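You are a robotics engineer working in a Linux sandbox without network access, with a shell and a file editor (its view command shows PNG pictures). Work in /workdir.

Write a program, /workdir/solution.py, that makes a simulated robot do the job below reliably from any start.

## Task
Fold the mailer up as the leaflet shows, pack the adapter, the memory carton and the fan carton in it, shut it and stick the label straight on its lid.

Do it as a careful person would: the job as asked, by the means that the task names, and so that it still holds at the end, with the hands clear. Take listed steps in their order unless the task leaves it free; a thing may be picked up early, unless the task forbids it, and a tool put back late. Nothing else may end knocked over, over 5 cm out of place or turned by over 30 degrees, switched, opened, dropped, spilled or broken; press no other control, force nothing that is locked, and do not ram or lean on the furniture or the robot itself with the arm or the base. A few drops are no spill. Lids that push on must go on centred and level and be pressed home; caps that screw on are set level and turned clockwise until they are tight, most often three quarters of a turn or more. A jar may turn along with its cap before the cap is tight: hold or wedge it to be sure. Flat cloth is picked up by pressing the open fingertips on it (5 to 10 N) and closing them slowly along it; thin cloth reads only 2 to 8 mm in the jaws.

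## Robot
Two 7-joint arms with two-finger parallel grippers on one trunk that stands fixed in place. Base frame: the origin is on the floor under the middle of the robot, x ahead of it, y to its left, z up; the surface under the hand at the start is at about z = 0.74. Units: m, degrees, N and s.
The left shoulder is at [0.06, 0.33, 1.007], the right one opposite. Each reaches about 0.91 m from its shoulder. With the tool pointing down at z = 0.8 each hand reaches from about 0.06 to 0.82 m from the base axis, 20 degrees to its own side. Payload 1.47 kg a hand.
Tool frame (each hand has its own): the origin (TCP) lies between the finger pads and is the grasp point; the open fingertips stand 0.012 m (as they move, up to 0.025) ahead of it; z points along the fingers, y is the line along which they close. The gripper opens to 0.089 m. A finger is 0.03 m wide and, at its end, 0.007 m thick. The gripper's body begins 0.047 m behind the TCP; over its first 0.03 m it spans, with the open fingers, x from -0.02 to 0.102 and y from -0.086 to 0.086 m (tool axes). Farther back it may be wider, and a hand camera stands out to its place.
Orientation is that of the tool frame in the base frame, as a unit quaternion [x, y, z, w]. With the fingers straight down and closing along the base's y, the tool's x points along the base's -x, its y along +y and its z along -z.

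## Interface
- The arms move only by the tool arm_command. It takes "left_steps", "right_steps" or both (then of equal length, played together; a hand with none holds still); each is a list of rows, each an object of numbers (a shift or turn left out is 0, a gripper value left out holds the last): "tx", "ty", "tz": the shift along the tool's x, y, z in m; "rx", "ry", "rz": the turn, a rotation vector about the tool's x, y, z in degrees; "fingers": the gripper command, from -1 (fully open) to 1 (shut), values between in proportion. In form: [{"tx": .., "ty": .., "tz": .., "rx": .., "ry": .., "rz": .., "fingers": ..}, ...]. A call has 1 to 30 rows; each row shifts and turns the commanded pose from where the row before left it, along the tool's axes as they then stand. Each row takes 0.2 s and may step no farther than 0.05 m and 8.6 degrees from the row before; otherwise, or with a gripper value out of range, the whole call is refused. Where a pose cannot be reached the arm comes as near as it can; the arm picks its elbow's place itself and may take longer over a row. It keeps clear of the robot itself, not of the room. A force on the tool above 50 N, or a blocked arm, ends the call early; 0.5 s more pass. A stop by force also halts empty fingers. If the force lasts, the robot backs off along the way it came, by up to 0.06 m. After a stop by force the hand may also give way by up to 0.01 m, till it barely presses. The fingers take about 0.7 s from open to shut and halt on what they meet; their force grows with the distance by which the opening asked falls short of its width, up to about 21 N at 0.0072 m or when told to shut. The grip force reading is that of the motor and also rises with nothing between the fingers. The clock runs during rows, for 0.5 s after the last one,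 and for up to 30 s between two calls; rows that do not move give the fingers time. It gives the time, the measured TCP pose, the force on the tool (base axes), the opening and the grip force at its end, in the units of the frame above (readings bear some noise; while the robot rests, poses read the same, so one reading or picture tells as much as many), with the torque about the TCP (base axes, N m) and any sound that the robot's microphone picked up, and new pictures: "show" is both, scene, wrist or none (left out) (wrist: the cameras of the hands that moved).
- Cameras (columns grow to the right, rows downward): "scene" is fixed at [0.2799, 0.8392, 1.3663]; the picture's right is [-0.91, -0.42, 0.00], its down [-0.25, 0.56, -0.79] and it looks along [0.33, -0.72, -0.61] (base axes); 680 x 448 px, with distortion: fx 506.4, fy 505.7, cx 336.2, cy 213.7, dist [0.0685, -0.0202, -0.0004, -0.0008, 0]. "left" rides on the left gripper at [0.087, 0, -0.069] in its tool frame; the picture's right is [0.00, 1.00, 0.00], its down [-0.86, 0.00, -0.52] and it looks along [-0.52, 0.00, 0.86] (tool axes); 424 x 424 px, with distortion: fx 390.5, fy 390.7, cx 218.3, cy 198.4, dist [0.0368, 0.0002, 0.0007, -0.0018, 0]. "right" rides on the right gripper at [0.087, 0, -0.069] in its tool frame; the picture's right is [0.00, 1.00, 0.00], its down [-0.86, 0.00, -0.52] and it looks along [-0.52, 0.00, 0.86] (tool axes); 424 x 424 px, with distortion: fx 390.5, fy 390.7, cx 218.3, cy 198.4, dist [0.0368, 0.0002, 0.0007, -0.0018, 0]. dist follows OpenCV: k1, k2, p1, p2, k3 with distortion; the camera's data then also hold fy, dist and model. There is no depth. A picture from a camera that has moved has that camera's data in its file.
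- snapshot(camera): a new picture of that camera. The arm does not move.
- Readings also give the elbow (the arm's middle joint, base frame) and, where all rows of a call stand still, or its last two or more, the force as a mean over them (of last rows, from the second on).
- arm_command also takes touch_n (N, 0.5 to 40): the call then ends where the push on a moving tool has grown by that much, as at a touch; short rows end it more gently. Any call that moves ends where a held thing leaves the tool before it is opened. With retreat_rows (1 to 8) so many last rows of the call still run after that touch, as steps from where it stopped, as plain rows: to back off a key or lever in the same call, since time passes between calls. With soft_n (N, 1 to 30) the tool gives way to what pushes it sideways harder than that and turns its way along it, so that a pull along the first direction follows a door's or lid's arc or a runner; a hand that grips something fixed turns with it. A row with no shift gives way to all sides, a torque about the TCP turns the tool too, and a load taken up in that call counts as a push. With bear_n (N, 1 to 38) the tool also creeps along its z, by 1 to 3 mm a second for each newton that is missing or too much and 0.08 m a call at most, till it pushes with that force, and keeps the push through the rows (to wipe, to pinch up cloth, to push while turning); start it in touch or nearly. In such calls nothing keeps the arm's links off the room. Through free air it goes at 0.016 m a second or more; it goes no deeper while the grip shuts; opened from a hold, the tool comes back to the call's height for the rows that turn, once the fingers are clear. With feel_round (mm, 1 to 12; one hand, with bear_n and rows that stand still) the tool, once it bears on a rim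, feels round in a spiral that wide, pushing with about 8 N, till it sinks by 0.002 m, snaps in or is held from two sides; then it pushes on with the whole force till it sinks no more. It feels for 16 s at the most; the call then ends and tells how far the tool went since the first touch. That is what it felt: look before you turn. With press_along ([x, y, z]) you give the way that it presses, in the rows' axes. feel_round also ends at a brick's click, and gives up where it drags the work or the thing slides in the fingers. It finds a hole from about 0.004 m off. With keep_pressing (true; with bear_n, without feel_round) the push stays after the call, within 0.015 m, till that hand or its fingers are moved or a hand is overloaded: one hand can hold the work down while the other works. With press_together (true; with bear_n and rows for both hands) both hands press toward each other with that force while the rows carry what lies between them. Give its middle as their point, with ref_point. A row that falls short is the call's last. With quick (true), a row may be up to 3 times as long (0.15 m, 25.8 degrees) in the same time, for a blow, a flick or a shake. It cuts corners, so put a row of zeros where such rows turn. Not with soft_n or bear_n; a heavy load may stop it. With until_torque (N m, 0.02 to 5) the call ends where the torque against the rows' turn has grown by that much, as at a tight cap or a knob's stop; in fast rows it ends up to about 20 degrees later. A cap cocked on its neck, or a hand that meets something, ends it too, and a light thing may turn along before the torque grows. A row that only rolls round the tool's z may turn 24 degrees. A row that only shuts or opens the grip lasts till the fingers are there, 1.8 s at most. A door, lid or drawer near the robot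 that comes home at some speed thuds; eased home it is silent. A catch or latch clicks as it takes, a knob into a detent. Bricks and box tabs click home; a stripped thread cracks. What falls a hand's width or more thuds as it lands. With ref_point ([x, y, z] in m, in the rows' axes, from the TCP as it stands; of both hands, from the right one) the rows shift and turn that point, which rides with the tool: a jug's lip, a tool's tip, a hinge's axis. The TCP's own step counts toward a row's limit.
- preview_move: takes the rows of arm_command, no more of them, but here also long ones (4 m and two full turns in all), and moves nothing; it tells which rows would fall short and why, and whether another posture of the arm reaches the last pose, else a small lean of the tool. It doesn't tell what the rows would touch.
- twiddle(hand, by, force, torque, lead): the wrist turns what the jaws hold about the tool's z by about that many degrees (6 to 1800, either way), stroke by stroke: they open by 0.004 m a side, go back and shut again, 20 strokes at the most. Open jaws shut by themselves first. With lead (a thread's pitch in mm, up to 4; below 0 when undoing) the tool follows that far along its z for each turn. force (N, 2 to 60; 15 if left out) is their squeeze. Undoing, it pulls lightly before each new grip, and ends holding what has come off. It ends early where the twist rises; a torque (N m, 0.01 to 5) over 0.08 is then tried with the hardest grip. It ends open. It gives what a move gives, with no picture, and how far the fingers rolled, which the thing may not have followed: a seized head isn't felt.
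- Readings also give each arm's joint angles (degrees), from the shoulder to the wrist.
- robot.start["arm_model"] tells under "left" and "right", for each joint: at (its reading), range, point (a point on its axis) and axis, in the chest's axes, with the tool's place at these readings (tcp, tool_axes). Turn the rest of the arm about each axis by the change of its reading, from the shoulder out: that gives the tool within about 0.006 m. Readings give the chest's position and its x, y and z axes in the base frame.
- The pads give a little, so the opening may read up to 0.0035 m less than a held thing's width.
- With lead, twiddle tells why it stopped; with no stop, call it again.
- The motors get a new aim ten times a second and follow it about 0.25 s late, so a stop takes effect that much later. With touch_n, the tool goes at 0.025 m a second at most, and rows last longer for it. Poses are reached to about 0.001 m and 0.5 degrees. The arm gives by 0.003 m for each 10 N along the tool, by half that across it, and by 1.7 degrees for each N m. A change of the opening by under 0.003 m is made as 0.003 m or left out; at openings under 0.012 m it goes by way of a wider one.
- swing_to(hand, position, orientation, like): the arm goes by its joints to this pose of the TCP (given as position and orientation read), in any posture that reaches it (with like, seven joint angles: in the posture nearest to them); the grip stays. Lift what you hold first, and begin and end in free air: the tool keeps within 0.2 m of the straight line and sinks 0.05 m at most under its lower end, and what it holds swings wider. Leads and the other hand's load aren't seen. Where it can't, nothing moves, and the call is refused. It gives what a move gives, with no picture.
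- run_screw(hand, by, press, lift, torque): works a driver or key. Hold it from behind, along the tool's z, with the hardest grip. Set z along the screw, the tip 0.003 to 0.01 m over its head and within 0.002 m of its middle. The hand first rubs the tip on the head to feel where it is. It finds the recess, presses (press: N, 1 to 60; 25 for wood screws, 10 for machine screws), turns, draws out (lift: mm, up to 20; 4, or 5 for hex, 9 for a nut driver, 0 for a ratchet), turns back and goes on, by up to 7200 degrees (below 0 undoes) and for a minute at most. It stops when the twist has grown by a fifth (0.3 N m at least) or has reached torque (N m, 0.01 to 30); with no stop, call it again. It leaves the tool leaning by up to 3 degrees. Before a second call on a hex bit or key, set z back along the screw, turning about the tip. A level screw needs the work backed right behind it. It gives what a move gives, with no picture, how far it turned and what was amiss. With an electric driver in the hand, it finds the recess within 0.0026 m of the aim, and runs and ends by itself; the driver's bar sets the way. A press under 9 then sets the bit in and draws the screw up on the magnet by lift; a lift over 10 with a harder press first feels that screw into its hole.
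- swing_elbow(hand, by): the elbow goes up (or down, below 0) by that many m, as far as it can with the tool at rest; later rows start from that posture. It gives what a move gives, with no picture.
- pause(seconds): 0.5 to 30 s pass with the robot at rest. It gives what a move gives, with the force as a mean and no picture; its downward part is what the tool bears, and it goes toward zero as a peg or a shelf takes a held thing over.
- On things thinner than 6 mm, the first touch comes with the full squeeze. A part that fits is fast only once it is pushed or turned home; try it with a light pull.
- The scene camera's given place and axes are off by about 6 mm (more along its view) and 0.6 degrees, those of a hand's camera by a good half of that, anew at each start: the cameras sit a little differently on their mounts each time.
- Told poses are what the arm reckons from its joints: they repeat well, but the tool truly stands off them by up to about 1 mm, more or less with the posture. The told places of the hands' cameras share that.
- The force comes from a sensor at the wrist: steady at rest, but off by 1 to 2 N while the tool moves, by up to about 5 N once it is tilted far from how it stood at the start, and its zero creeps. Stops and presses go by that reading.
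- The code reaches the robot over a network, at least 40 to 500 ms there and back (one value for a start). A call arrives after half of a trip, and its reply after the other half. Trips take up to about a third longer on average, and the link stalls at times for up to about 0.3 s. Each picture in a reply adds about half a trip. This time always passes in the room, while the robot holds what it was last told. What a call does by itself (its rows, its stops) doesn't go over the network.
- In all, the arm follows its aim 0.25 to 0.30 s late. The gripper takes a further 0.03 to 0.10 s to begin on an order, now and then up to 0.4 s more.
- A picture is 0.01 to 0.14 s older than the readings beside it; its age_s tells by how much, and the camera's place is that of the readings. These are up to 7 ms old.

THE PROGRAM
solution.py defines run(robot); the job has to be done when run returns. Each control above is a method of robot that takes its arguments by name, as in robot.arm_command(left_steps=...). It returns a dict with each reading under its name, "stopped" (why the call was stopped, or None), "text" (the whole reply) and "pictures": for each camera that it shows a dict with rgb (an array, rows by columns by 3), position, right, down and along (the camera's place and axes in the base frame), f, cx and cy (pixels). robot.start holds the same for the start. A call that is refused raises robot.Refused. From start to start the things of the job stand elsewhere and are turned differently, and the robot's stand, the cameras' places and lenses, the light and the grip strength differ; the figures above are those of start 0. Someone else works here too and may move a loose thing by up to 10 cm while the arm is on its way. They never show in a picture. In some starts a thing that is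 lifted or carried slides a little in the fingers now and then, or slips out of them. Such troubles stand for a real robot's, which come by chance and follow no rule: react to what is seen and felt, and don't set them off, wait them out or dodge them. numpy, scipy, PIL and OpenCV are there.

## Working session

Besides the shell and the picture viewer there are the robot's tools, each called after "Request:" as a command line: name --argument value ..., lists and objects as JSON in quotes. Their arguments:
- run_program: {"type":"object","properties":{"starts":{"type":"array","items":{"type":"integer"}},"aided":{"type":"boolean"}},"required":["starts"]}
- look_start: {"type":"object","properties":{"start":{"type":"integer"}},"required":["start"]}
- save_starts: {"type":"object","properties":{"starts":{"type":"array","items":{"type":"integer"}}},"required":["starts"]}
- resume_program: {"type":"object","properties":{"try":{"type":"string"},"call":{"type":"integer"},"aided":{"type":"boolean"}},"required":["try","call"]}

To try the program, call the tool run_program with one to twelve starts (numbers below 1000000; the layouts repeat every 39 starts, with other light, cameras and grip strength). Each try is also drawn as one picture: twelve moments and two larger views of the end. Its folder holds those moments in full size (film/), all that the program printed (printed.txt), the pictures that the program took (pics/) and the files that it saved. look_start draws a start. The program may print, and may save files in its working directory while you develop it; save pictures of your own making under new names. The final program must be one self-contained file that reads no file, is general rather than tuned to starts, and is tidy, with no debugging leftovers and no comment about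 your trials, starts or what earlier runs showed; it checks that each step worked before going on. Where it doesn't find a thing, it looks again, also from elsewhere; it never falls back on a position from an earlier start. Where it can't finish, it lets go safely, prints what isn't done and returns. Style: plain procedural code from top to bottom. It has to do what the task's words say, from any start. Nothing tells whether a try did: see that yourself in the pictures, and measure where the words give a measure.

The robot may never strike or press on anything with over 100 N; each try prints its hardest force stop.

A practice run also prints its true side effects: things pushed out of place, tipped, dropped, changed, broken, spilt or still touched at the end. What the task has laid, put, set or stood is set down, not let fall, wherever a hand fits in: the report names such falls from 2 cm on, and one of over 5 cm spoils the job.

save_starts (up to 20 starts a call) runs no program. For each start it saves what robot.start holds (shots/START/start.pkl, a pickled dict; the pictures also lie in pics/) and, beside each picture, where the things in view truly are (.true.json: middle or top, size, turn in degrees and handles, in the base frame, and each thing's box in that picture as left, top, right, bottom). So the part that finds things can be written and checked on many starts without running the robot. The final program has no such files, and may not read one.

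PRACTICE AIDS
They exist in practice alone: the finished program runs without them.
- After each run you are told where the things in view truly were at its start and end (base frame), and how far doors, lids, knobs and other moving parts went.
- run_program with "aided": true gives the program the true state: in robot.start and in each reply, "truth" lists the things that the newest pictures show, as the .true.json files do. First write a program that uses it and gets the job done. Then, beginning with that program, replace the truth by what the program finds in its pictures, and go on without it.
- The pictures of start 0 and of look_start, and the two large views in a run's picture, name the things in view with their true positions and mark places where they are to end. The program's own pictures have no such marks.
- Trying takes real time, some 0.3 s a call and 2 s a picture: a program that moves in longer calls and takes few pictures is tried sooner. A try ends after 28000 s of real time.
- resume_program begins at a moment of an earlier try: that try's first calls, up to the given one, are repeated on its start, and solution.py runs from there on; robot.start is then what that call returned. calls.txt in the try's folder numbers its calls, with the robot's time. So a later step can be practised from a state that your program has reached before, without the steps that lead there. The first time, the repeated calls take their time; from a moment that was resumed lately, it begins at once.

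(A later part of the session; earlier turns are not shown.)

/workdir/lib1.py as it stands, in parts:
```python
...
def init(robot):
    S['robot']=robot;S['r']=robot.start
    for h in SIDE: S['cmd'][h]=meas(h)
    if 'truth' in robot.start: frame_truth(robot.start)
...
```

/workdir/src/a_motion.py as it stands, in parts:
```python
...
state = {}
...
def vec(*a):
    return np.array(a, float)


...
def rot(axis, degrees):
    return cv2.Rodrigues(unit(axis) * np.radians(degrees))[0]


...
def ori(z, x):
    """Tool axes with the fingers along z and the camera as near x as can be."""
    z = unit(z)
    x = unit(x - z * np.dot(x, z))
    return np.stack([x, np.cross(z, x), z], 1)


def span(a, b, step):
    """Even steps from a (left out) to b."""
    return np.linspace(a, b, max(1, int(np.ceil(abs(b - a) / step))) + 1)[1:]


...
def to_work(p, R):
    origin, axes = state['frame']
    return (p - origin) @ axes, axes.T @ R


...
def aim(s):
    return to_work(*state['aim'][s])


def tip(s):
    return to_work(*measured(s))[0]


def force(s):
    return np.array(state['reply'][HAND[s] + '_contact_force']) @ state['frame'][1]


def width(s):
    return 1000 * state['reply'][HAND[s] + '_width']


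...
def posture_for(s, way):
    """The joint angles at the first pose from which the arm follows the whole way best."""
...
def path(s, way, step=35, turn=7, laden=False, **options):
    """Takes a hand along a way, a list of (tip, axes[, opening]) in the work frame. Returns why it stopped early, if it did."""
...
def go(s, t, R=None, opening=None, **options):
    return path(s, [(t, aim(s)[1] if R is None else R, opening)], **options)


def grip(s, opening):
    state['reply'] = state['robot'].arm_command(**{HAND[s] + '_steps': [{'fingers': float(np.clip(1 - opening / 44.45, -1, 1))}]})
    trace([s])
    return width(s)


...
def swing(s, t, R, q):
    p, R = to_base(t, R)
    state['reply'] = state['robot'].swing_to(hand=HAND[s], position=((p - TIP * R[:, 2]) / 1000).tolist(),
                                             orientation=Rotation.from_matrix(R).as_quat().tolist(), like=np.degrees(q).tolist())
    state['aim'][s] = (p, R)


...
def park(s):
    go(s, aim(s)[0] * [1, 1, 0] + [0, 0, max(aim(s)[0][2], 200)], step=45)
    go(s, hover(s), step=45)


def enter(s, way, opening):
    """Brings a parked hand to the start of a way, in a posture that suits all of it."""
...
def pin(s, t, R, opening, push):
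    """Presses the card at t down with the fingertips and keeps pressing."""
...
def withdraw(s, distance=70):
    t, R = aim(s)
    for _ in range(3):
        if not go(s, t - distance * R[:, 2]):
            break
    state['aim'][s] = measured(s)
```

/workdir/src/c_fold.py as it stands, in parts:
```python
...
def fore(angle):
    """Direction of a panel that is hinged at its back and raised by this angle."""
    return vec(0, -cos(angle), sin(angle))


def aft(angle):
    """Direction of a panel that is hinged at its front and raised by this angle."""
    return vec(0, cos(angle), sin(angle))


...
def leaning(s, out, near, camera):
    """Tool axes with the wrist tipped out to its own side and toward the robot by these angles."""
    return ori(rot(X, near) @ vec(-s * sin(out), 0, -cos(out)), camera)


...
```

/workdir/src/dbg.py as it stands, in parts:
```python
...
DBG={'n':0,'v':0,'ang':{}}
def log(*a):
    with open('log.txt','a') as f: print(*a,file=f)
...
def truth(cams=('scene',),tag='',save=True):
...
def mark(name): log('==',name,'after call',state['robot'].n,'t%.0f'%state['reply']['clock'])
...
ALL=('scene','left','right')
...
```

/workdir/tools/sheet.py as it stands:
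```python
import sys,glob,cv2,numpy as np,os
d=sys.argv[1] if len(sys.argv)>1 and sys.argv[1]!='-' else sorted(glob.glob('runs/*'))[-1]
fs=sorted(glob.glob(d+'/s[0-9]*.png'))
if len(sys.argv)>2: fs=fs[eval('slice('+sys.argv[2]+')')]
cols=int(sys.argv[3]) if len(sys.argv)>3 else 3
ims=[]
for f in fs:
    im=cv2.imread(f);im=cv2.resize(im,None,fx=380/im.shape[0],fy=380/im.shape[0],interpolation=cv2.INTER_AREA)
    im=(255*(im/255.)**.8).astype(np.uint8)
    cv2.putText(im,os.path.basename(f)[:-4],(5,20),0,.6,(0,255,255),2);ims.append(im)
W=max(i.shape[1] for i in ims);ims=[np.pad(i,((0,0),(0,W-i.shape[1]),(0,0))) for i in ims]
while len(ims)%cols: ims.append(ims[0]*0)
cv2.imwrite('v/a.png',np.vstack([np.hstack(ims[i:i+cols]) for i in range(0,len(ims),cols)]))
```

View /workdir/v/b.png

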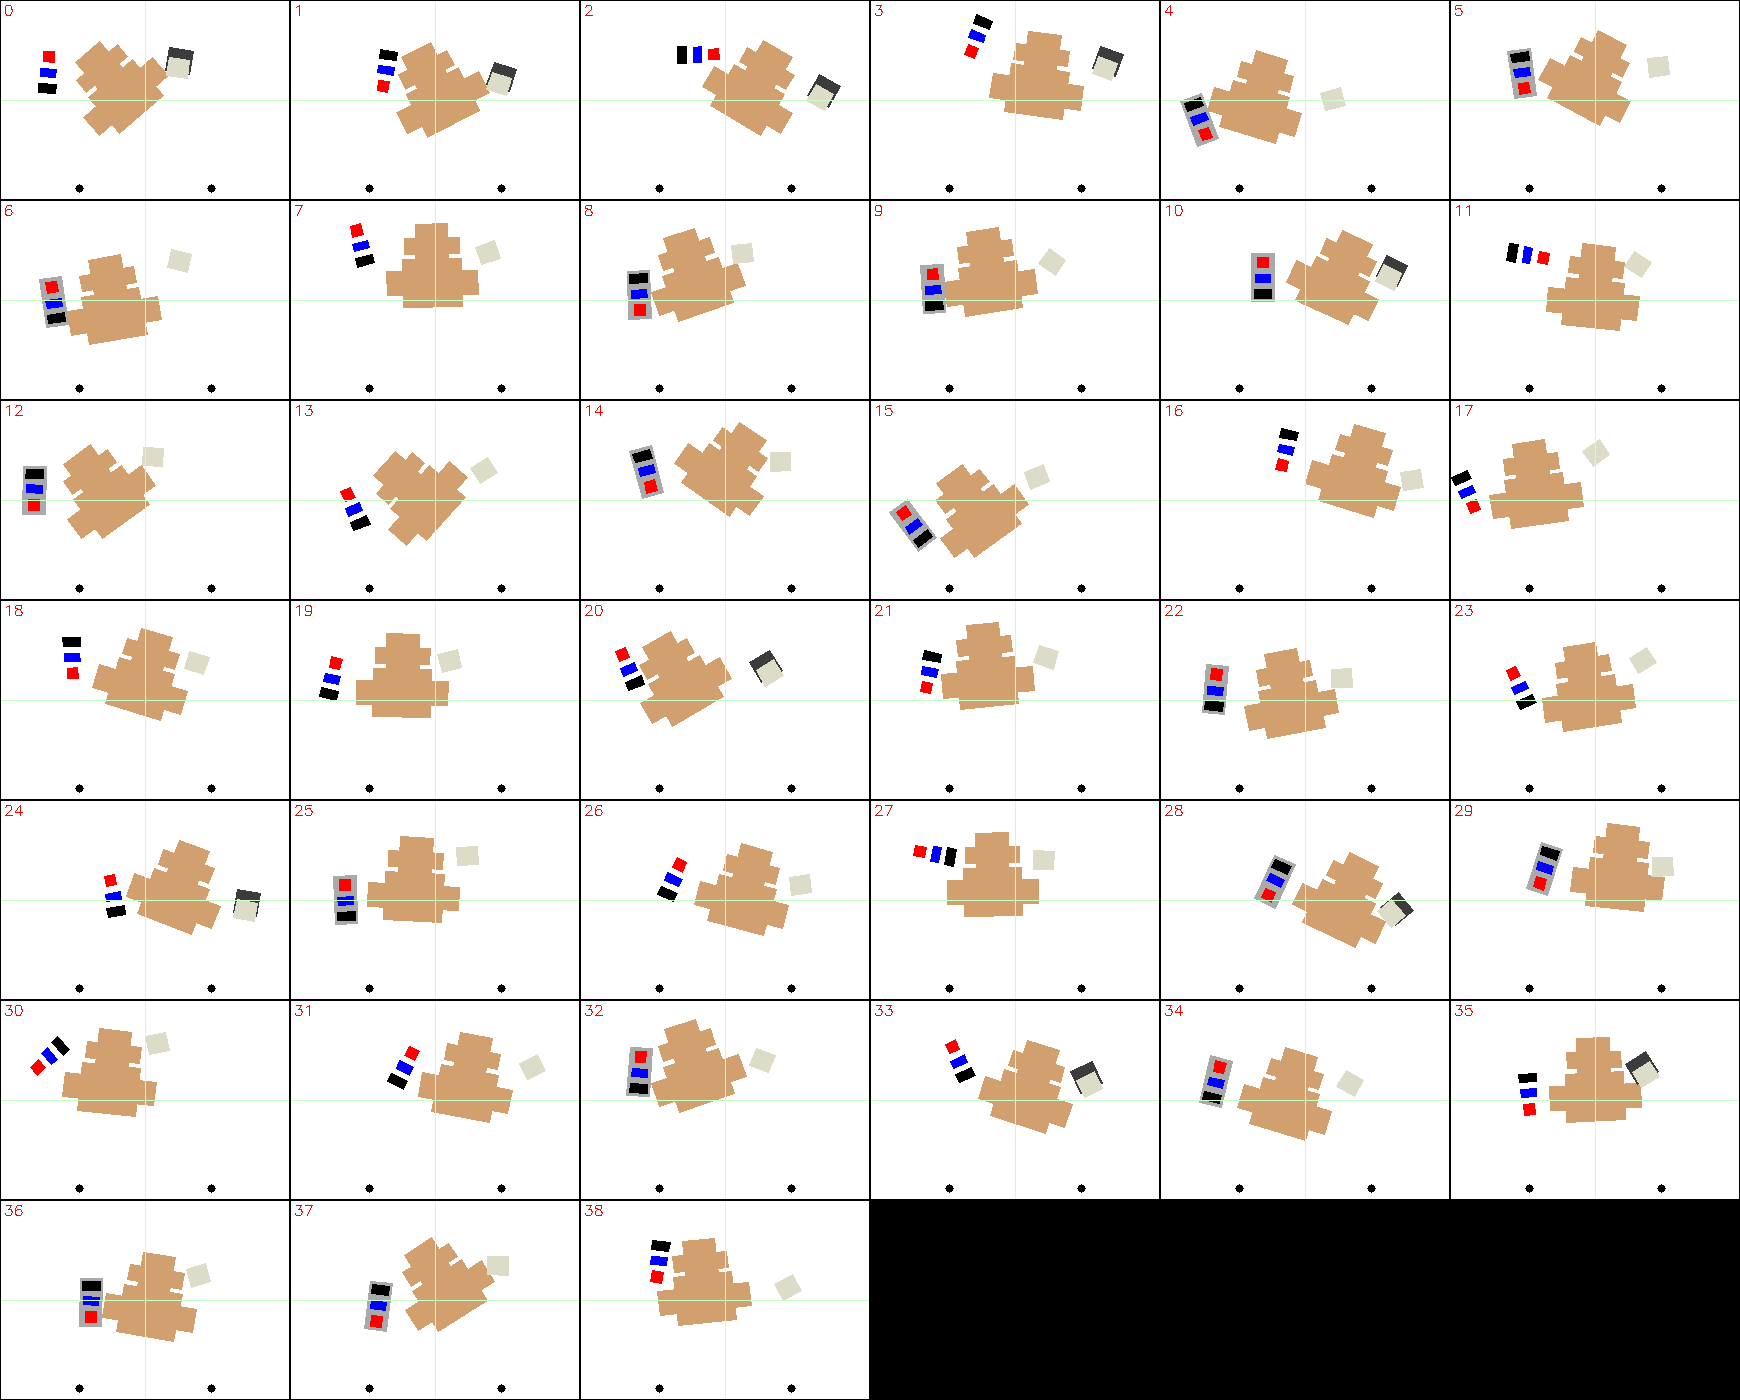

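```bash
cd /workdir && python3 - <<'E'
import cv2,numpy as np
for k,(a,b) in enumerate(((0,20),(20,39))):
    ims=[]
    for s in range(a,b):
        im=cv2.imread(f'shots/{s}/pics/000_scene.png');im=cv2.resize(im,(391,258),interpolation=cv2.INTER_AREA);im=(255*(im/255.)**.8).astype(np.uint8)
        cv2.putText(im,str(s),(5,20),0,.7,(0,255,255),2);ims.append(im)
    while len(ims)%4: ims.append(ims[0]*0)
    cv2.imwrite(f'v/m{k}.png',np.vstack([np.hstack(ims[i:i+4]) for i in range(0,len(ims),4)]))
E
```

```text
(no output)
```

```bash
cd /workdir && cat > src/f_label.py <<'E'


def peel_way(corner, camera):
    """Poses, in the label's frame, that pinch a front corner of the label and peel it off the feeder."""
    def at(angle, pull):
        return vec(38 * corner, pull - 15, 75) + (17 + pull) * fore(angle), ori(aft(-angle), camera * X)

    t, R = at(20, 0)
    lead_in = [(t + [0, -30, 90], R), (t + [0, -30, 3], R), (t - 2 * Z, R)]
    peel = [at(a, 0) for a in span(20, 60, 5)] + [at(60, pull) for pull in span(0, 20, 2)]
    return lead_in, peel, [(vec(38 * corner, -32, 180), at(45, 0)[1])]
E
cat > r1.py <<'E'
def run(robot):
    init(robot,352);box=state['frame']=(vec(495,74,740),rot(Z,-91));DBG['lid']=1;DBG['v']=0
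    def see(tag,save=False,cams=('right',)):
        T=truth(cams,tag,save);log(tag,tip(1).round(),force(1),'w%.1f'%width(1),[(to_work(1000*np.array(T[k]['centre']),np.eye(3))[0].round(),T[k]['yaw'],T[k]['tilt'],T[k]['foot_top_z']) for k in ('label','label feeder') if k in T])
    try:
        way=[(vec(-20,0,200),ori(vec(0,0.7,-1),Y))]
        enter(-1,way,88);truth(('left',),'top')
        go(-1,vec(-20,150,200),ori(vec(0,1,0.0),Z));truth(('left',),'leaf')
        go(-1,*way[0]);park(-1)
        mark('looked')
        state['frame']=(vec(695,-173,740),rot(Z,-103))
        a,b,c=peel_way(1,1)
        cost,q=posture_for(1,a+b+c);log(cost,np.degrees(q))
        swing(1,a[0][0]+100*Z,a[0][1],q)
        path(1,[(*p,24) for p in a],step=20);grip(1,0);see('pinched')
        path(1,b);see('peeled');path(1,c);see('up',True,ALL)
        mark('up')
    except Trouble as e: log('TROUBLE',e)
E
./mk r1.py
```

```text
(no output)
```

Request:
resume_program --try "051_start6" --call 352 --aided true

```text
start 6: the program ran to its end; ended at 565 s after 18 calls; force stops 0; side effects: post label is still touched; picture: runs/062_start6/film.png
truly, at the start (base frame, m): mailer middle [0.421, 0.153, 0.741], turned -80.0 degrees; adapter middle [0.408, 0.443, 0.758], turned 98.0 degrees; mailer inside top [0.425, 0.154, 0.743], turned -80.0 degrees; memory carton middle [0.483, 0.454, 0.754], turned 98.0 degrees; fan carton middle [0.564, 0.465, 0.755], turned 98.0 degrees; label middle [0.695, -0.173, 0.815], turned -103.0 degrees; mailer right outer wall middle [0.442, 0.03, 0.741], turned to -0.0 degrees (shut 90.0, open 0.0); mailer right wall top middle [0.448, -0.005, 0.741], turned to 0.0 degrees (shut 90.0, open 0.0); mailer right inner wall middle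 [0.453, -0.038, 0.741], turned to 0.0 degrees (shut 90.0, open 0.0); mailer right back ear middle [0.528, 0.054, 0.741], turned to 0.0 degrees (shut 90.0, open 0.0); mailer right front ear middle [0.352, 0.023, 0.741], turned to -0.0 degrees (shut 90.0, open 0.0); mailer back wall middle [0.51, 0.168, 0.741], turned to -0.0 degrees (shut 90.0, open 0.0); mailer right lid wing middle [0.616, 0.08, 0.741], turned to 0.0 degrees (shut 90.0, open 0.0); mailer front wall middle [0.332, 0.138, 0.741], turned to -0.0 degrees (shut 90.0, open 0.0); mailer lid middle [0.597, 0.183, 0.741], turned to -0.0 degrees (shut 90.0, open 0.0); grey work tray middle [0.489, 0.454, 0.744], turned 98.0 degrees
truly, at the end (base frame, m): label middle [0.678, -0.171, 0.892], turned -97.0 degrees; label feeder middle [0.731, -0.182, 0.777], turned -103.0 degrees; mailer right wall top middle [0.494, -0.016, 0.805], turned to 85.8 degrees (shut 90.0, open 0.0); mailer right outer wall middle [0.494, -0.02, 0.773], turned to 89.6 degrees (shut 90.0, open 0.0); mailer right lid wing middle [0.494, -0.006, 0.779], turned to 94.4 degrees (shut 90.0, open 0.0); mailer left wall top middle [0.496, 0.164, 0.804], turned to 91.3 degrees (shut 90.0, open 0.0); mailer left outer wall middle [0.496, 0.167, 0.773], turned to 89.6 degrees (shut 90.0, open 0.0); mailer left lid wing middle [0.496, 0.155, 0.779], turned to 92.8 degrees (shut 90.0, open 0.0); mailer left inner wall middle [0.496, 0.16, 0.773], turned to 88.0 degrees (shut 90.0, open 0.0); mailer back wall middle [0.553, 0.073, 0.773], turned to 91.2 degrees (shut 90.0, open 0.0); mailer lid middle [0.495, 0.074, 0.802], turned to 91.1 degrees (shut 90.0, open 0.0); grey work tray middle [0.489, 0.454, 0.744], turned 98.0 degrees; mailer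 front wall middle [0.435, 0.074, 0.773], turned to 89.2 degrees (shut 90.0, open 0.0); mailer tuck flap middle [0.438, 0.074, 0.772], turned to 88.5 degrees (shut 90.0, open 0.0)
truly, parts that move: mailer right outer wall turns from 90 (shut) to 0 (open) degrees: -0 at the start, -0 to 89.6 on the way, 89.6 at the end; mailer right wall top turns from 90 (shut) to 0 (open) degrees: 0 at the start, 0 to 85.8 on the way, 85.8 at the end; mailer right inner wall turns from 90 (shut) to 0 (open) degrees: 0 at the start, 0 to 93.6 on the way, 93.6 at the end; mailer right back ear turns from 90 (shut) to 0 (open) degrees: 0 at the start, 0 to 0 on the way, 0 at the end; mailer right front ear turns from 90 (shut) to 0 (open) degrees: -0 at the start, -0 to -0 on the way, -0 at the end; mailer back wall turns from 90 (shut) to 0 (open) degrees: -0 at the start, -0 to 91.2 on the way, 91.2 at the end; mailer right lid wing turns from 90 (shut) to 0 (open) degrees: 0 at the start, 0 to 94.4 on the way, 94.4 at the end; mailer front wall turns from 90 (shut) to 0 (open) degrees: -0 at the start, -0 to 89.2 on the way, 89.2 at the end
```

```bash
cd /workdir && ./lg; python3 - <<'E'
import cv2,glob,numpy as np
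d='runs/062_start6/'
a,b,c=[cv2.imread(f) for f in sorted(glob.glob(d+'s0*.png'))]
top=np.hstack([cv2.resize(a,(746,746),interpolation=cv2.INTER_CUBIC),cv2.resize(b,(746,746),interpolation=cv2.INTER_CUBIC)])
cv2.imwrite('v/a.png',np.vstack([top,c]))
E
```

```text
enter -1 cost 0.9 [9 -44.4 -4.1 152.6 -8.8 37 9.6]
 # 1 top BW=91 FW=89 L=91 LLW=93 RLW=94 TF=88 t543
 # 2 leaf BW=91 FW=89 L=91 RLW=94 TF=88 t546
== looked after call 360 t552
5.73170531485394 [37.1 29.4 -1.3 132.7 55.8 -58.5 74.7]
 # 2 pinched BW=91 FW=89 L=91 RLW=94 t559
pinched [38 -30 80] [2.1 1.1 1.3] w0.5 [(array([-0., 1., 80]), -103.0, 0, [0.814, 0.826]), (array([1., 37., 37]), -103.0, 0, [0.74, 0.815])]
 # 2 peeled BW=91 FW=89 L=91 RLW=94 t564
peeled [38 -14 106] [1.1 0.2 -0.6] w0.5 [(array([-1., 15., 97]), -103.0, 20, [0.815, 0.859]), (array([1., 37., 37]), -103.0, 0, [0.74, 0.815])]
 # 3 up BW=91 FW=89 L=91 LLW=93 RLW=94 TF=88 t565
up [40 -31 179] [1.5 0 -1.1] w0.5 [(array([2., -18., 152]), -96.0, 56, [0.851, 0.933]), (array([1., 37., 37]), -103.0, 0, [0.74, 0.815])]
== up after call 370 t565
```

View /workdir/v/a.png

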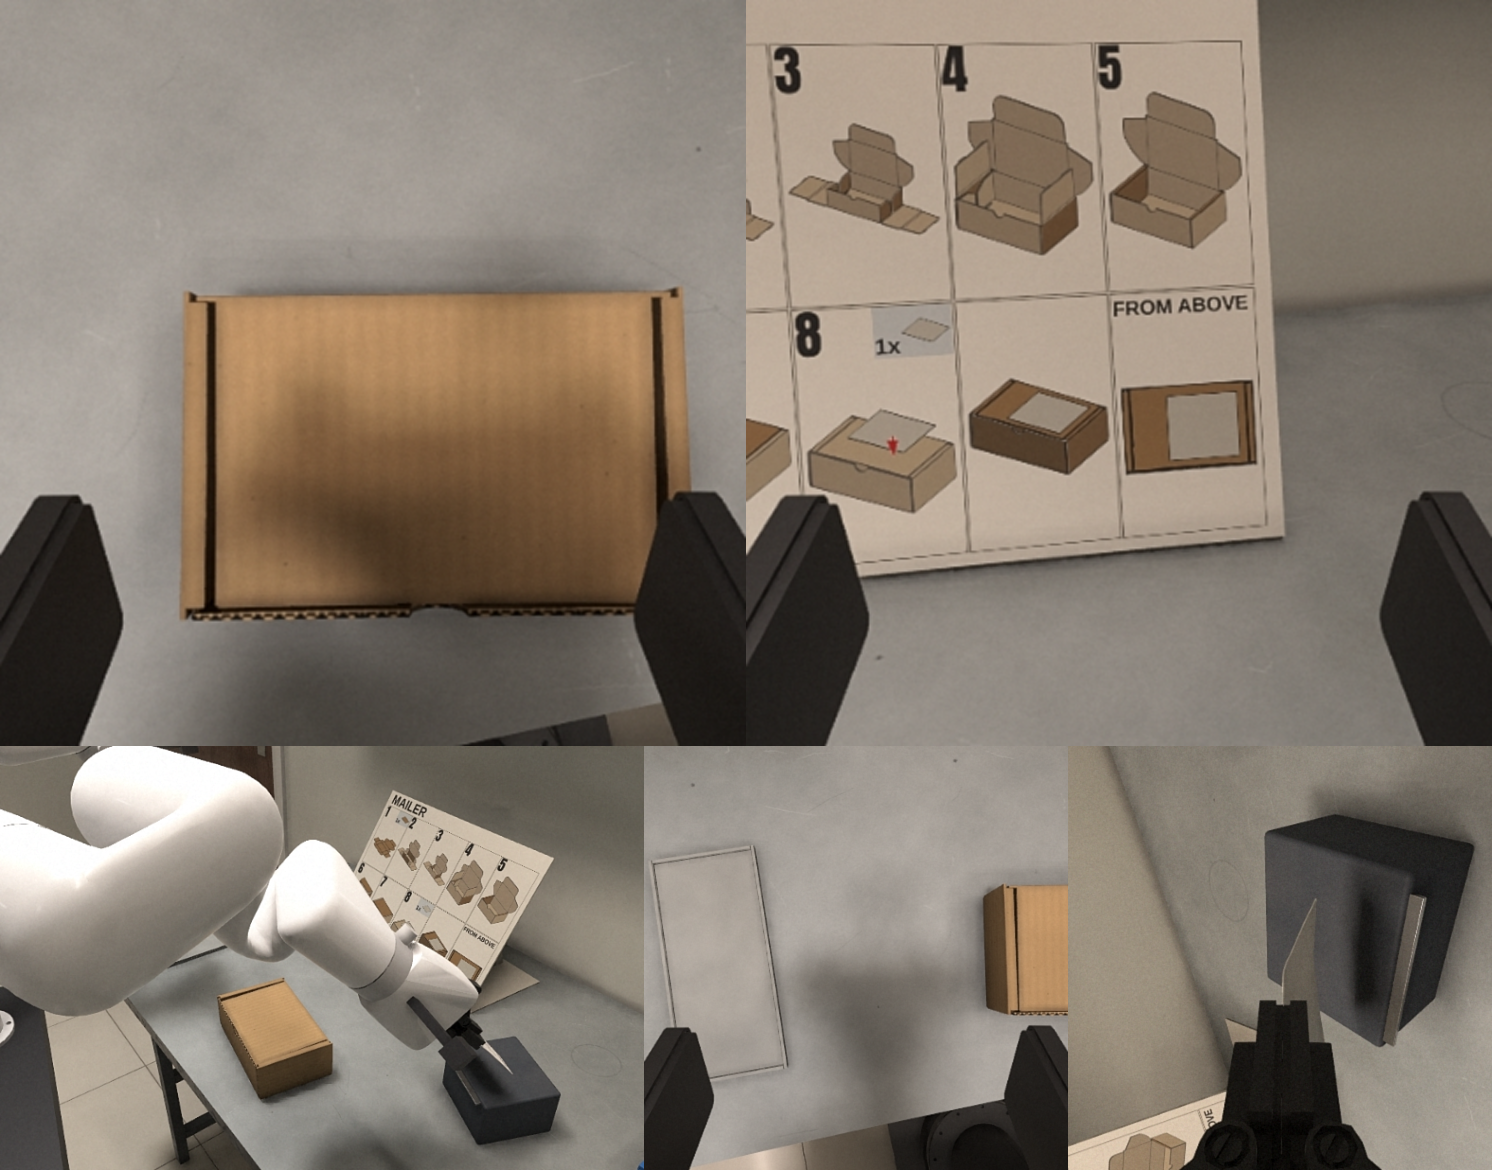

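```bash
cd /workdir && cat > r1.py <<'E'
def run(robot):
    init(robot,370);box=state['frame']=(vec(495,74,740),rot(Z,-91));DBG['lid']=1;DBG['v']=0
    def see(tag,save=False,cams=('left',)):
        T=truth(cams,tag,save);log(tag,tip(1).round(),force(1),'w%.1f'%width(1),[(to_work(1000*np.array(T[k]['centre']),np.eye(3))[0].round(),T[k]['yaw'],T[k]['tilt'],T[k]['foot_top_z']) for k in ('label','mailer') if k in T])
    try:
        def at(b,a): return vec(58,47.5,66)+76*fore(b),ori(aft(-a),X)
        path(1,[(vec(58,-10,180),at(0,30)[1])]);see('above',True,ALL)
        for b in (55,45,40,35,30,20,12,8):
            path(1,[at(b,25)],step=5);see('b%d'%b)
        see('laid',True,ALL)
        mark('laid')
    except Trouble as e: log('TROUBLE',e)
E
./mk r1.py
```

```text
(no output)
```

Request:
resume_program --try "062_start6" --call 370 --aided true

```text
start 6: the program ran to its end; ended at 580 s after 23 calls; force stops 0; side effects: post label is still touched; picture: runs/063_start6/film.png
truly, at the start (base frame, m): mailer middle [0.421, 0.153, 0.741], turned -80.0 degrees; adapter middle [0.408, 0.443, 0.758], turned 98.0 degrees; mailer inside top [0.425, 0.154, 0.743], turned -80.0 degrees; memory carton middle [0.483, 0.454, 0.754], turned 98.0 degrees; fan carton middle [0.564, 0.465, 0.755], turned 98.0 degrees; label middle [0.695, -0.173, 0.815], turned -103.0 degrees; mailer right outer wall middle [0.442, 0.03, 0.741], turned to -0.0 degrees (shut 90.0, open 0.0); mailer right wall top middle [0.448, -0.005, 0.741], turned to 0.0 degrees (shut 90.0, open 0.0); mailer right inner wall middle [0.453, -0.038, 0.741], turned to 0.0 degrees (shut 90.0, open 0.0); mailer right back ear middle [0.528, 0.054, 0.741], turned to 0.0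 degrees (shut 90.0, open 0.0); mailer right front ear middle [0.352, 0.023, 0.741], turned to -0.0 degrees (shut 90.0, open 0.0); mailer back wall middle [0.51, 0.168, 0.741], turned to -0.0 degrees (shut 90.0, open 0.0); mailer right lid wing middle [0.616, 0.08, 0.741], turned to 0.0 degrees (shut 90.0, open 0.0); mailer front wall middle [0.332, 0.138, 0.741], turned to -0.0 degrees (shut 90.0, open 0.0); mailer lid middle [0.597, 0.183, 0.741], turned to -0.0 degrees (shut 90.0, open 0.0); grey work tray middle [0.489, 0.454, 0.744], turned 98.0 degrees
truly, at the end (base frame, m): label middle [0.499, 0.054, 0.814], turned -91.0 degrees; mailer right wall top middle [0.494, -0.016, 0.805], turned to 85.8 degrees (shut 90.0, open 0.0); mailer right front ear middle [0.46, -0.016, 0.772], turned to 89.5 degrees (shut 90.0, open 0.0); mailer right lid wing middle [0.494, -0.006, 0.779], turned to 94.4 degrees (shut 90.0, open 0.0); mailer right inner wall middle [0.494, -0.013, 0.774], turned to 93.6 degrees (shut 90.0, open 0.0); mailer front wall middle [0.435, 0.074, 0.773], turned to 89.2 degrees (shut 90.0, open 0.0); mailer lid middle [0.495, 0.074, 0.802], turned to 91.0 degrees (shut 90.0, open 0.0); mailer tuck flap middle [0.438, 0.074, 0.772], turned to 88.6 degrees (shut 90.0, open 0.0); mailer right outer wall middle [0.494, -0.02, 0.773], turned to 89.6 degrees (shut 90.0, open 0.0); mailer back wall middle [0.553, 0.073, 0.773], turned to 91.2 degrees (shut 90.0, open 0.0); mailer left lid wing middle [0.496, 0.155, 0.779], turned to 92.8 degrees (shut 90.0, open 0.0); mailer left wall top middle [0.496, 0.164, 0.804], turned to 91.3 degrees (shut 90.0, open 0.0); mailer left inner wall middle [0.496, 0.16, 0.773], turned to 88.0 degrees (shut 90.0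, open 0.0); mailer left outer wall middle [0.496, 0.167, 0.773], turned to 89.6 degrees (shut 90.0, open 0.0); grey work tray middle [0.489, 0.454, 0.744], turned 98.0 degrees; label feeder middle [0.731, -0.182, 0.777], turned -103.0 degrees
truly, parts that move: mailer right outer wall turns from 90 (shut) to 0 (open) degrees: -0 at the start, -0 to 89.6 on the way, 89.6 at the end; mailer right wall top turns from 90 (shut) to 0 (open) degrees: 0 at the start, 0 to 85.8 on the way, 85.8 at the end; mailer right inner wall turns from 90 (shut) to 0 (open) degrees: 0 at the start, 0 to 93.6 on the way, 93.6 at the end; mailer right back ear turns from 90 (shut) to 0 (open) degrees: 0 at the start, 0 to 0 on the way, 0 at the end; mailer right front ear turns from 90 (shut) to 0 (open) degrees: -0 at the start, -0 to 89.5 on the way, 89.5 at the end; mailer back wall turns from 90 (shut) to 0 (open) degrees: -0 at the start, -0 to 91.2 on the way, 91.2 at the end; mailer right lid wing turns from 90 (shut) to 0 (open) degrees: 0 at the start, 0 to 94.4 on the way, 94.4 at the end; mailer front wall turns from 90 (shut) to 0 (open) degrees: -0 at the start, -0 to 89.2 on the way, 89.2 at the end
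```

```bash
cd /workdir && ./lg | grep -v '#'; python3 tools/sheet.py - 0,9,1 1
```

```text
above [57 -10 181] [1 0.7 -1.2] w0.5 [(array([22., 9., 157]), -85.0, 43, [0.862, 0.933])]
b55 [58 4 129] [1.2 0.3 -1.5] w0.5 [(array([22., 24., 107]), -84.0, 41, [0.812, 0.881])]
b45 [57 -6 120] [1 0.4 -1.3] w0.5 [(array([21., 15., 99]), -85.0, 40, [0.806, 0.872])]
b40 [57 -11 115] [1.2 0.5 -1.5] w0.5 [(array([21., 12., 96]), -87.0, 36, [0.806, 0.866])]
b35 [58 -15 110] [1.1 0.4 -1.3] w0.5 [(array([21., 10., 93]), -88.0, 34, [0.806, 0.86])]
b30 [57 -19 104] [1.2 0.4 -1.2] w0.5 [(array([20., 8., 88]), -89.0, 29, [0.806, 0.851])]
b20 [58 -24 92] [1.4 0.3 -1.6] w0.5 [(array([21., 6., 82]), -90.0, 18, [0.806, 0.839])]
b12 [58 -27 82] [1.1 0.4 -1.5] w0.5 [(array([21., 5., 77]), -91.0, 10, [0.806, 0.829])]
b8 [57 -28 77] [1 0.4 -1.5] w0.5 [(array([20., 4., 74]), -91.0, 5, [0.805, 0.823])]
laid [57 -28 77] [1 0.4 -1.5] w0.5 [(array([20., 4., 74]), -91.0, 6, [0.805, 0.823])]
== laid after call 393 t579
```

View /workdir/v/a.png

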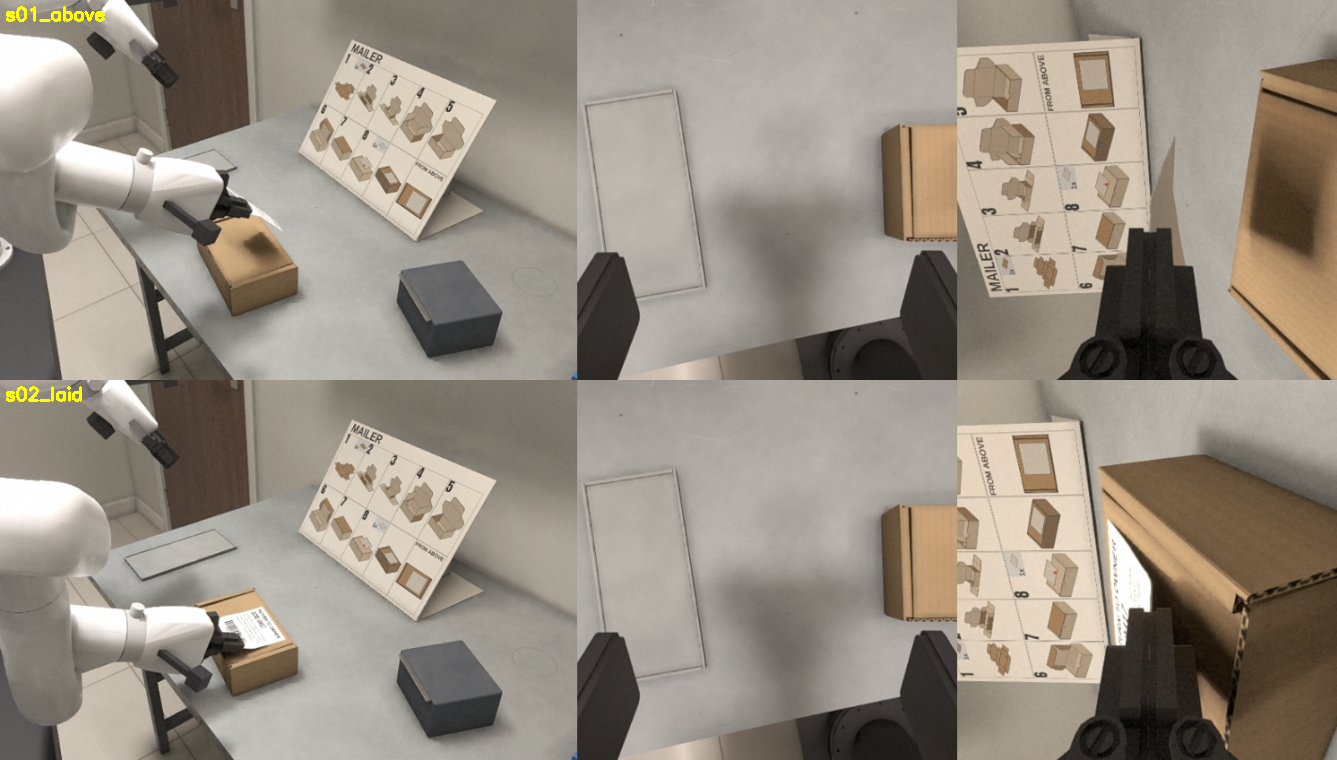

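```bash
cd /workdir && cat > r1.py <<'E'
def run(robot):
    init(robot,393);box=state['frame']=(vec(495,74,740),rot(Z,-91));DBG['lid']=1;DBG['v']=1
    def see(tag,save=False,cams=('right','scene')):
        T=truth(cams,tag,save);log(tag,[(to_work(1000*np.array(T[k]['centre']),np.eye(3))[0].round(),T[k]['yaw'],T[k]['tilt'],T[k]['foot_top_z']) for k in ('label','mailer') if k in T])
    try:
        R=leaning(-1,0,0,-X)
        pin(-1,vec(20,28,66),R,0,8);see('pinned',True,ALL)
        go(1,aim(1)[0]+[0,2,5],opening=12);grip(1,12);withdraw(1,40);see('off');park(1)
        z=tip(-1)[2];log('z',z)
        go(-1,vec(20,28,72),R)
        for x in (20,-14,54):
            for y in (42,-39):
                path(-1,[(vec(x,1.5,72),R),(vec(x,1.5,z),R)],step=10);go(-1,vec(x,y,z),step=6);go(-1,vec(x,y,72))
            see('wiped')
        park(-1)
        see('done',True,ALL)
        mark('done')
    except Trouble as e: log('TROUBLE',e)
E
./mk r1.py
```

```text
(no output)
```

Request:
resume_program --try "063_start6" --call 393 --aided true

```text
start 6: the program ran to its end; ended at 629 s after 45 calls; force stops 0; side effects: none; picture: runs/064_start6/film.png
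truly, at the start (base frame, m): mailer middle [0.421, 0.153, 0.741], turned -80.0 degrees; adapter middle [0.408, 0.443, 0.758], turned 98.0 degrees; mailer inside top [0.425, 0.154, 0.743], turned -80.0 degrees; memory carton middle [0.483, 0.454, 0.754], turned 98.0 degrees; fan carton middle [0.564, 0.465, 0.755], turned 98.0 degrees; label middle [0.695, -0.173, 0.815], turned -103.0 degrees; mailer right outer wall middle [0.442, 0.03, 0.741], turned to -0.0 degrees (shut 90.0, open 0.0); mailer right wall top middle [0.448, -0.005, 0.741], turned to 0.0 degrees (shut 90.0, open 0.0); mailer right inner wall middle [0.453, -0.038, 0.741], turned to 0.0 degrees (shut 90.0, open 0.0); mailer right back ear middle [0.528, 0.054, 0.741], turned to 0.0 degrees (shut 90.0, open 0.0); mailer right front ear middle [0.352, 0.023, 0.741], turned to -0.0 degrees (shut 90.0, open 0.0); mailer back wall middle [0.51, 0.168, 0.741], turned to -0.0 degrees (shut 90.0, open 0.0); mailer right lid wing middle [0.616, 0.08, 0.741], turned to 0.0 degrees (shut 90.0, open 0.0); mailer front wall middle [0.332, 0.138, 0.741], turned to -0.0 degrees (shut 90.0, open 0.0); mailer lid middle [0.597, 0.183, 0.741], turned to -0.0 degrees (shut 90.0, open 0.0); grey work tray middle [0.489, 0.454, 0.744], turned 98.0 degrees
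truly, at the end (base frame, m): label middle [0.567, 0.046, 0.804], turned -92.0 degrees; mailer right wall top middle [0.562, -0.024, 0.805], turned to 85.8 degrees (shut 90.0, open 0.0); mailer left wall top middle [0.567, 0.156, 0.804], turned to 91.3 degrees (shut 90.0, open 0.0); mailer right outer wall middle [0.562, -0.028, 0.773], turned to 89.6 degrees (shut 90.0, open 0.0); mailer right lid wing middle [0.563, -0.014, 0.779], turned to 94.4 degrees (shut 90.0, open 0.0); mailer right inner wall middle [0.562, -0.02, 0.774], turned to 93.6 degrees (shut 90.0, open 0.0); mailer left outer wall middle [0.567, 0.159, 0.773], turned to 89.6 degrees (shut 90.0, open 0.0); mailer left lid wing middle [0.568, 0.147, 0.779], turned to 91.6 degrees (shut 90.0, open 0.0); mailer left inner wall middle [0.567, 0.152, 0.773], turned to 88.0 degrees (shut 90.0, open 0.0); grey work tray middle [0.489, 0.454, 0.744], turned 98.0 degrees; mailer lid middle [0.565, 0.066, 0.802], turned to 91.5 degrees (shut 90.0, open 0.0); mailer front wall middle [0.505, 0.068, 0.773], turned to 89.6 degrees (shut 90.0, open 0.0); mailer tuck flap middle [0.508, 0.068, 0.772], turned to 88.1 degrees (shut 90.0, open 0.0); mailer back wall middle [0.623, 0.064, 0.773], turned to 90.8 degrees (shut 90.0, open 0.0); label feeder middle [0.731, -0.182, 0.777], turned -103.0 degrees
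truly, parts that move: mailer right outer wall turns from 90 (shut) to 0 (open) degrees: -0 at the start, -0 to 89.6 on the way, 89.6 at the end; mailer right wall top turns from 90 (shut) to 0 (open) degrees: 0 at the start, 0 to 85.8 on the way, 85.8 at the end; mailer right inner wall turns from 90 (shut) to 0 (open) degrees: 0 at the start, 0 to 93.6 on the way, 93.6 at the end; mailer right back ear turns from 90 (shut) to 0 (open) degrees: 0 at the start, 0 to 0 on the way, 0 at the end; mailer right front ear turns from 90 (shut) to 0 (open) degrees: -0 at the start, -0 to 89.5 on the way, 89.5 at the end; mailer back wall turns from 90 (shut) to 0 (open) degrees: -0 at the start, -0 to 91.2 on the way, 90.8 at the end; mailer right lid wing turns from 90 (shut) to 0 (open) degrees: 0 at the start, 0 to 94.4 on the way, 94.4 at the end; mailer front wall turns from 90 (shut) to 0 (open) degrees: -0 at the start, -0 to 89.6 on the way, 89.6 at the end
```

```bash
cd /workdir && ./lg ; python3 tools/sheet.py - 0,9,1 1
```

```text
enter -1 cost 0.8 [4.5 -15.4 -0.8 116.9 -0.2 78.5 92.8]
l [20 28 137] F [0.1 -0.4 0.7] w0.0 
l [20 28 75] F [0.6 -0.5 0.4] w0.0 
l [20 28 66] F [0.3 -0.7 1.8] w0.0 
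l [20 28 66] F [-1.4 -3.2 8 ] w0.0 
 # 1 pinned BW=91 FW=89 L=91 LLW=93 RLW=94 TF=88 t588
pinned [(array([20., 4., 74]), -91.0, 10, [0.804, 0.823])]
r [58 -26 82] F [1.2 0.5 -1.5] w12.0 
r [58 -26 82] F [1.1 0.1 -1.6] w12.0 
r [57 -62 100] F [1.3 0.5 -1.4] w12.0 
 # 1 off BW=91 FW=89 L=92 RLW=94 TF=88 [0 0 1] -91.0 0 t592
off [(array([20., 3., 66]), -91.0, 3, [0.804, 0.808]), (array([0., 0., 1]), -91.0, 0, [0.74, 0.743])]
r [58 -62 200] F [1.1 0.6 -1.4] w12.0 
r [231 -39 299] F [1.1 0.3 -1.3] w12.0 
z 65.50004840982727
l [20 28 67] e [-0.3 -0.2 -4.7] F [0.3 -0.3 1.1] w0.0 
l [21 1 64] F [-1.1 -1.4 6 ] w0.0 
l [22 41 64] e [1.6 -0.6 -1.2] F [0.5 -1.6 6.2] w0.0 
l [20 42 68] e [-0.1 -0.2 -4.2] F [0.3 0 0.7] w0.0 
l [20 2 63] e [0.2 0.2 -2.7] F [-0.5 -0.5 4 ] w0.0 
l [20 -39 62] e [0.4 0.3 -4 ] F [0.1 1.6 3.4] w0.0 
l [20 -40 67] e [0.2 -0.6 -5.1] F [0.3 -0.1 0.3] w0.0 
 # 1 wiped BW=91 FW=89 L=91 RLW=94 t605
wiped [(array([28., 13., 64]), -93.0, 2, [0.802, 0.806])]
l [-15 2 64] e [-0.6 0.1 -1.7] F [-1.4 -2 5.9] w0.0 
l [-13 42 64] e [0.6 0.4 -1.7] F [0.8 -1.1 5.1] w0.0 
l [-14 41 68] e [-0.2 -0.7 -3.9] F [0.2 -0.1 0.6] w0.0 
l [-14 2 64] F [-0.3 0.3 5 ] w0.0 
l [-14 -40 61] e [0.3 -0.7 -4.4] F [0.7 -0.1 0.7] w0.0 
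l [-14 -39 67] e [0.2 -0.1 -4.6] F [0.4 -0.1 0.8] w0.0 
 # 1 wiped BW=91 FW=89 L=91 RLW=94 TF=88 t614
wiped [(array([31., 39., 64]), -103.0, 2, [0.802, 0.806])]
l [54 2 63] e [0.1 0.5 -2.3] F [-0.9 -1.5 4.4] w0.0 
l [55 43 63] e [0.6 0.6 -2.3] F [1 -2.3 4.7] w0.0 
l [54 42 68] e [-0.3 0.3 -4.4] F [0.6 -0.2 0.7] w0.0 
l [55 2 64] e [0.7 0.7 -1.6] F [0.2 -0.7 4.7] w0.0 
l [54 -39 60] e [-0.2 -0.1 -5.1] F [0.5 -0.4 0.6] w0.0 
l [54 -39 68] e [-0.2 0.3 -4.4] F [0.3 0.1 0.8] w0.0 
 # 1 wiped BW=91 FW=90 L=92 RLW=94 TF=88 t625
wiped [(array([27., 72., 64]), -92.0, 2, [0.802, 0.806])]
l [55 -39 196] e [0.6 -0.2 -4.4] F [0.3 0.3 0.7] w0.0 
l [-229 -41 295] e [1.2 -1.1 -4.9] F [0.4 -0.2 0.7] w0.0 
 # 2 done BW=91 FW=90 L=92 LLW=92 RLW=94 TF=88 t629
done [(array([27., 72., 64]), -92.0, 2, [0.802, 0.806])]
== done after call 438 t629
```

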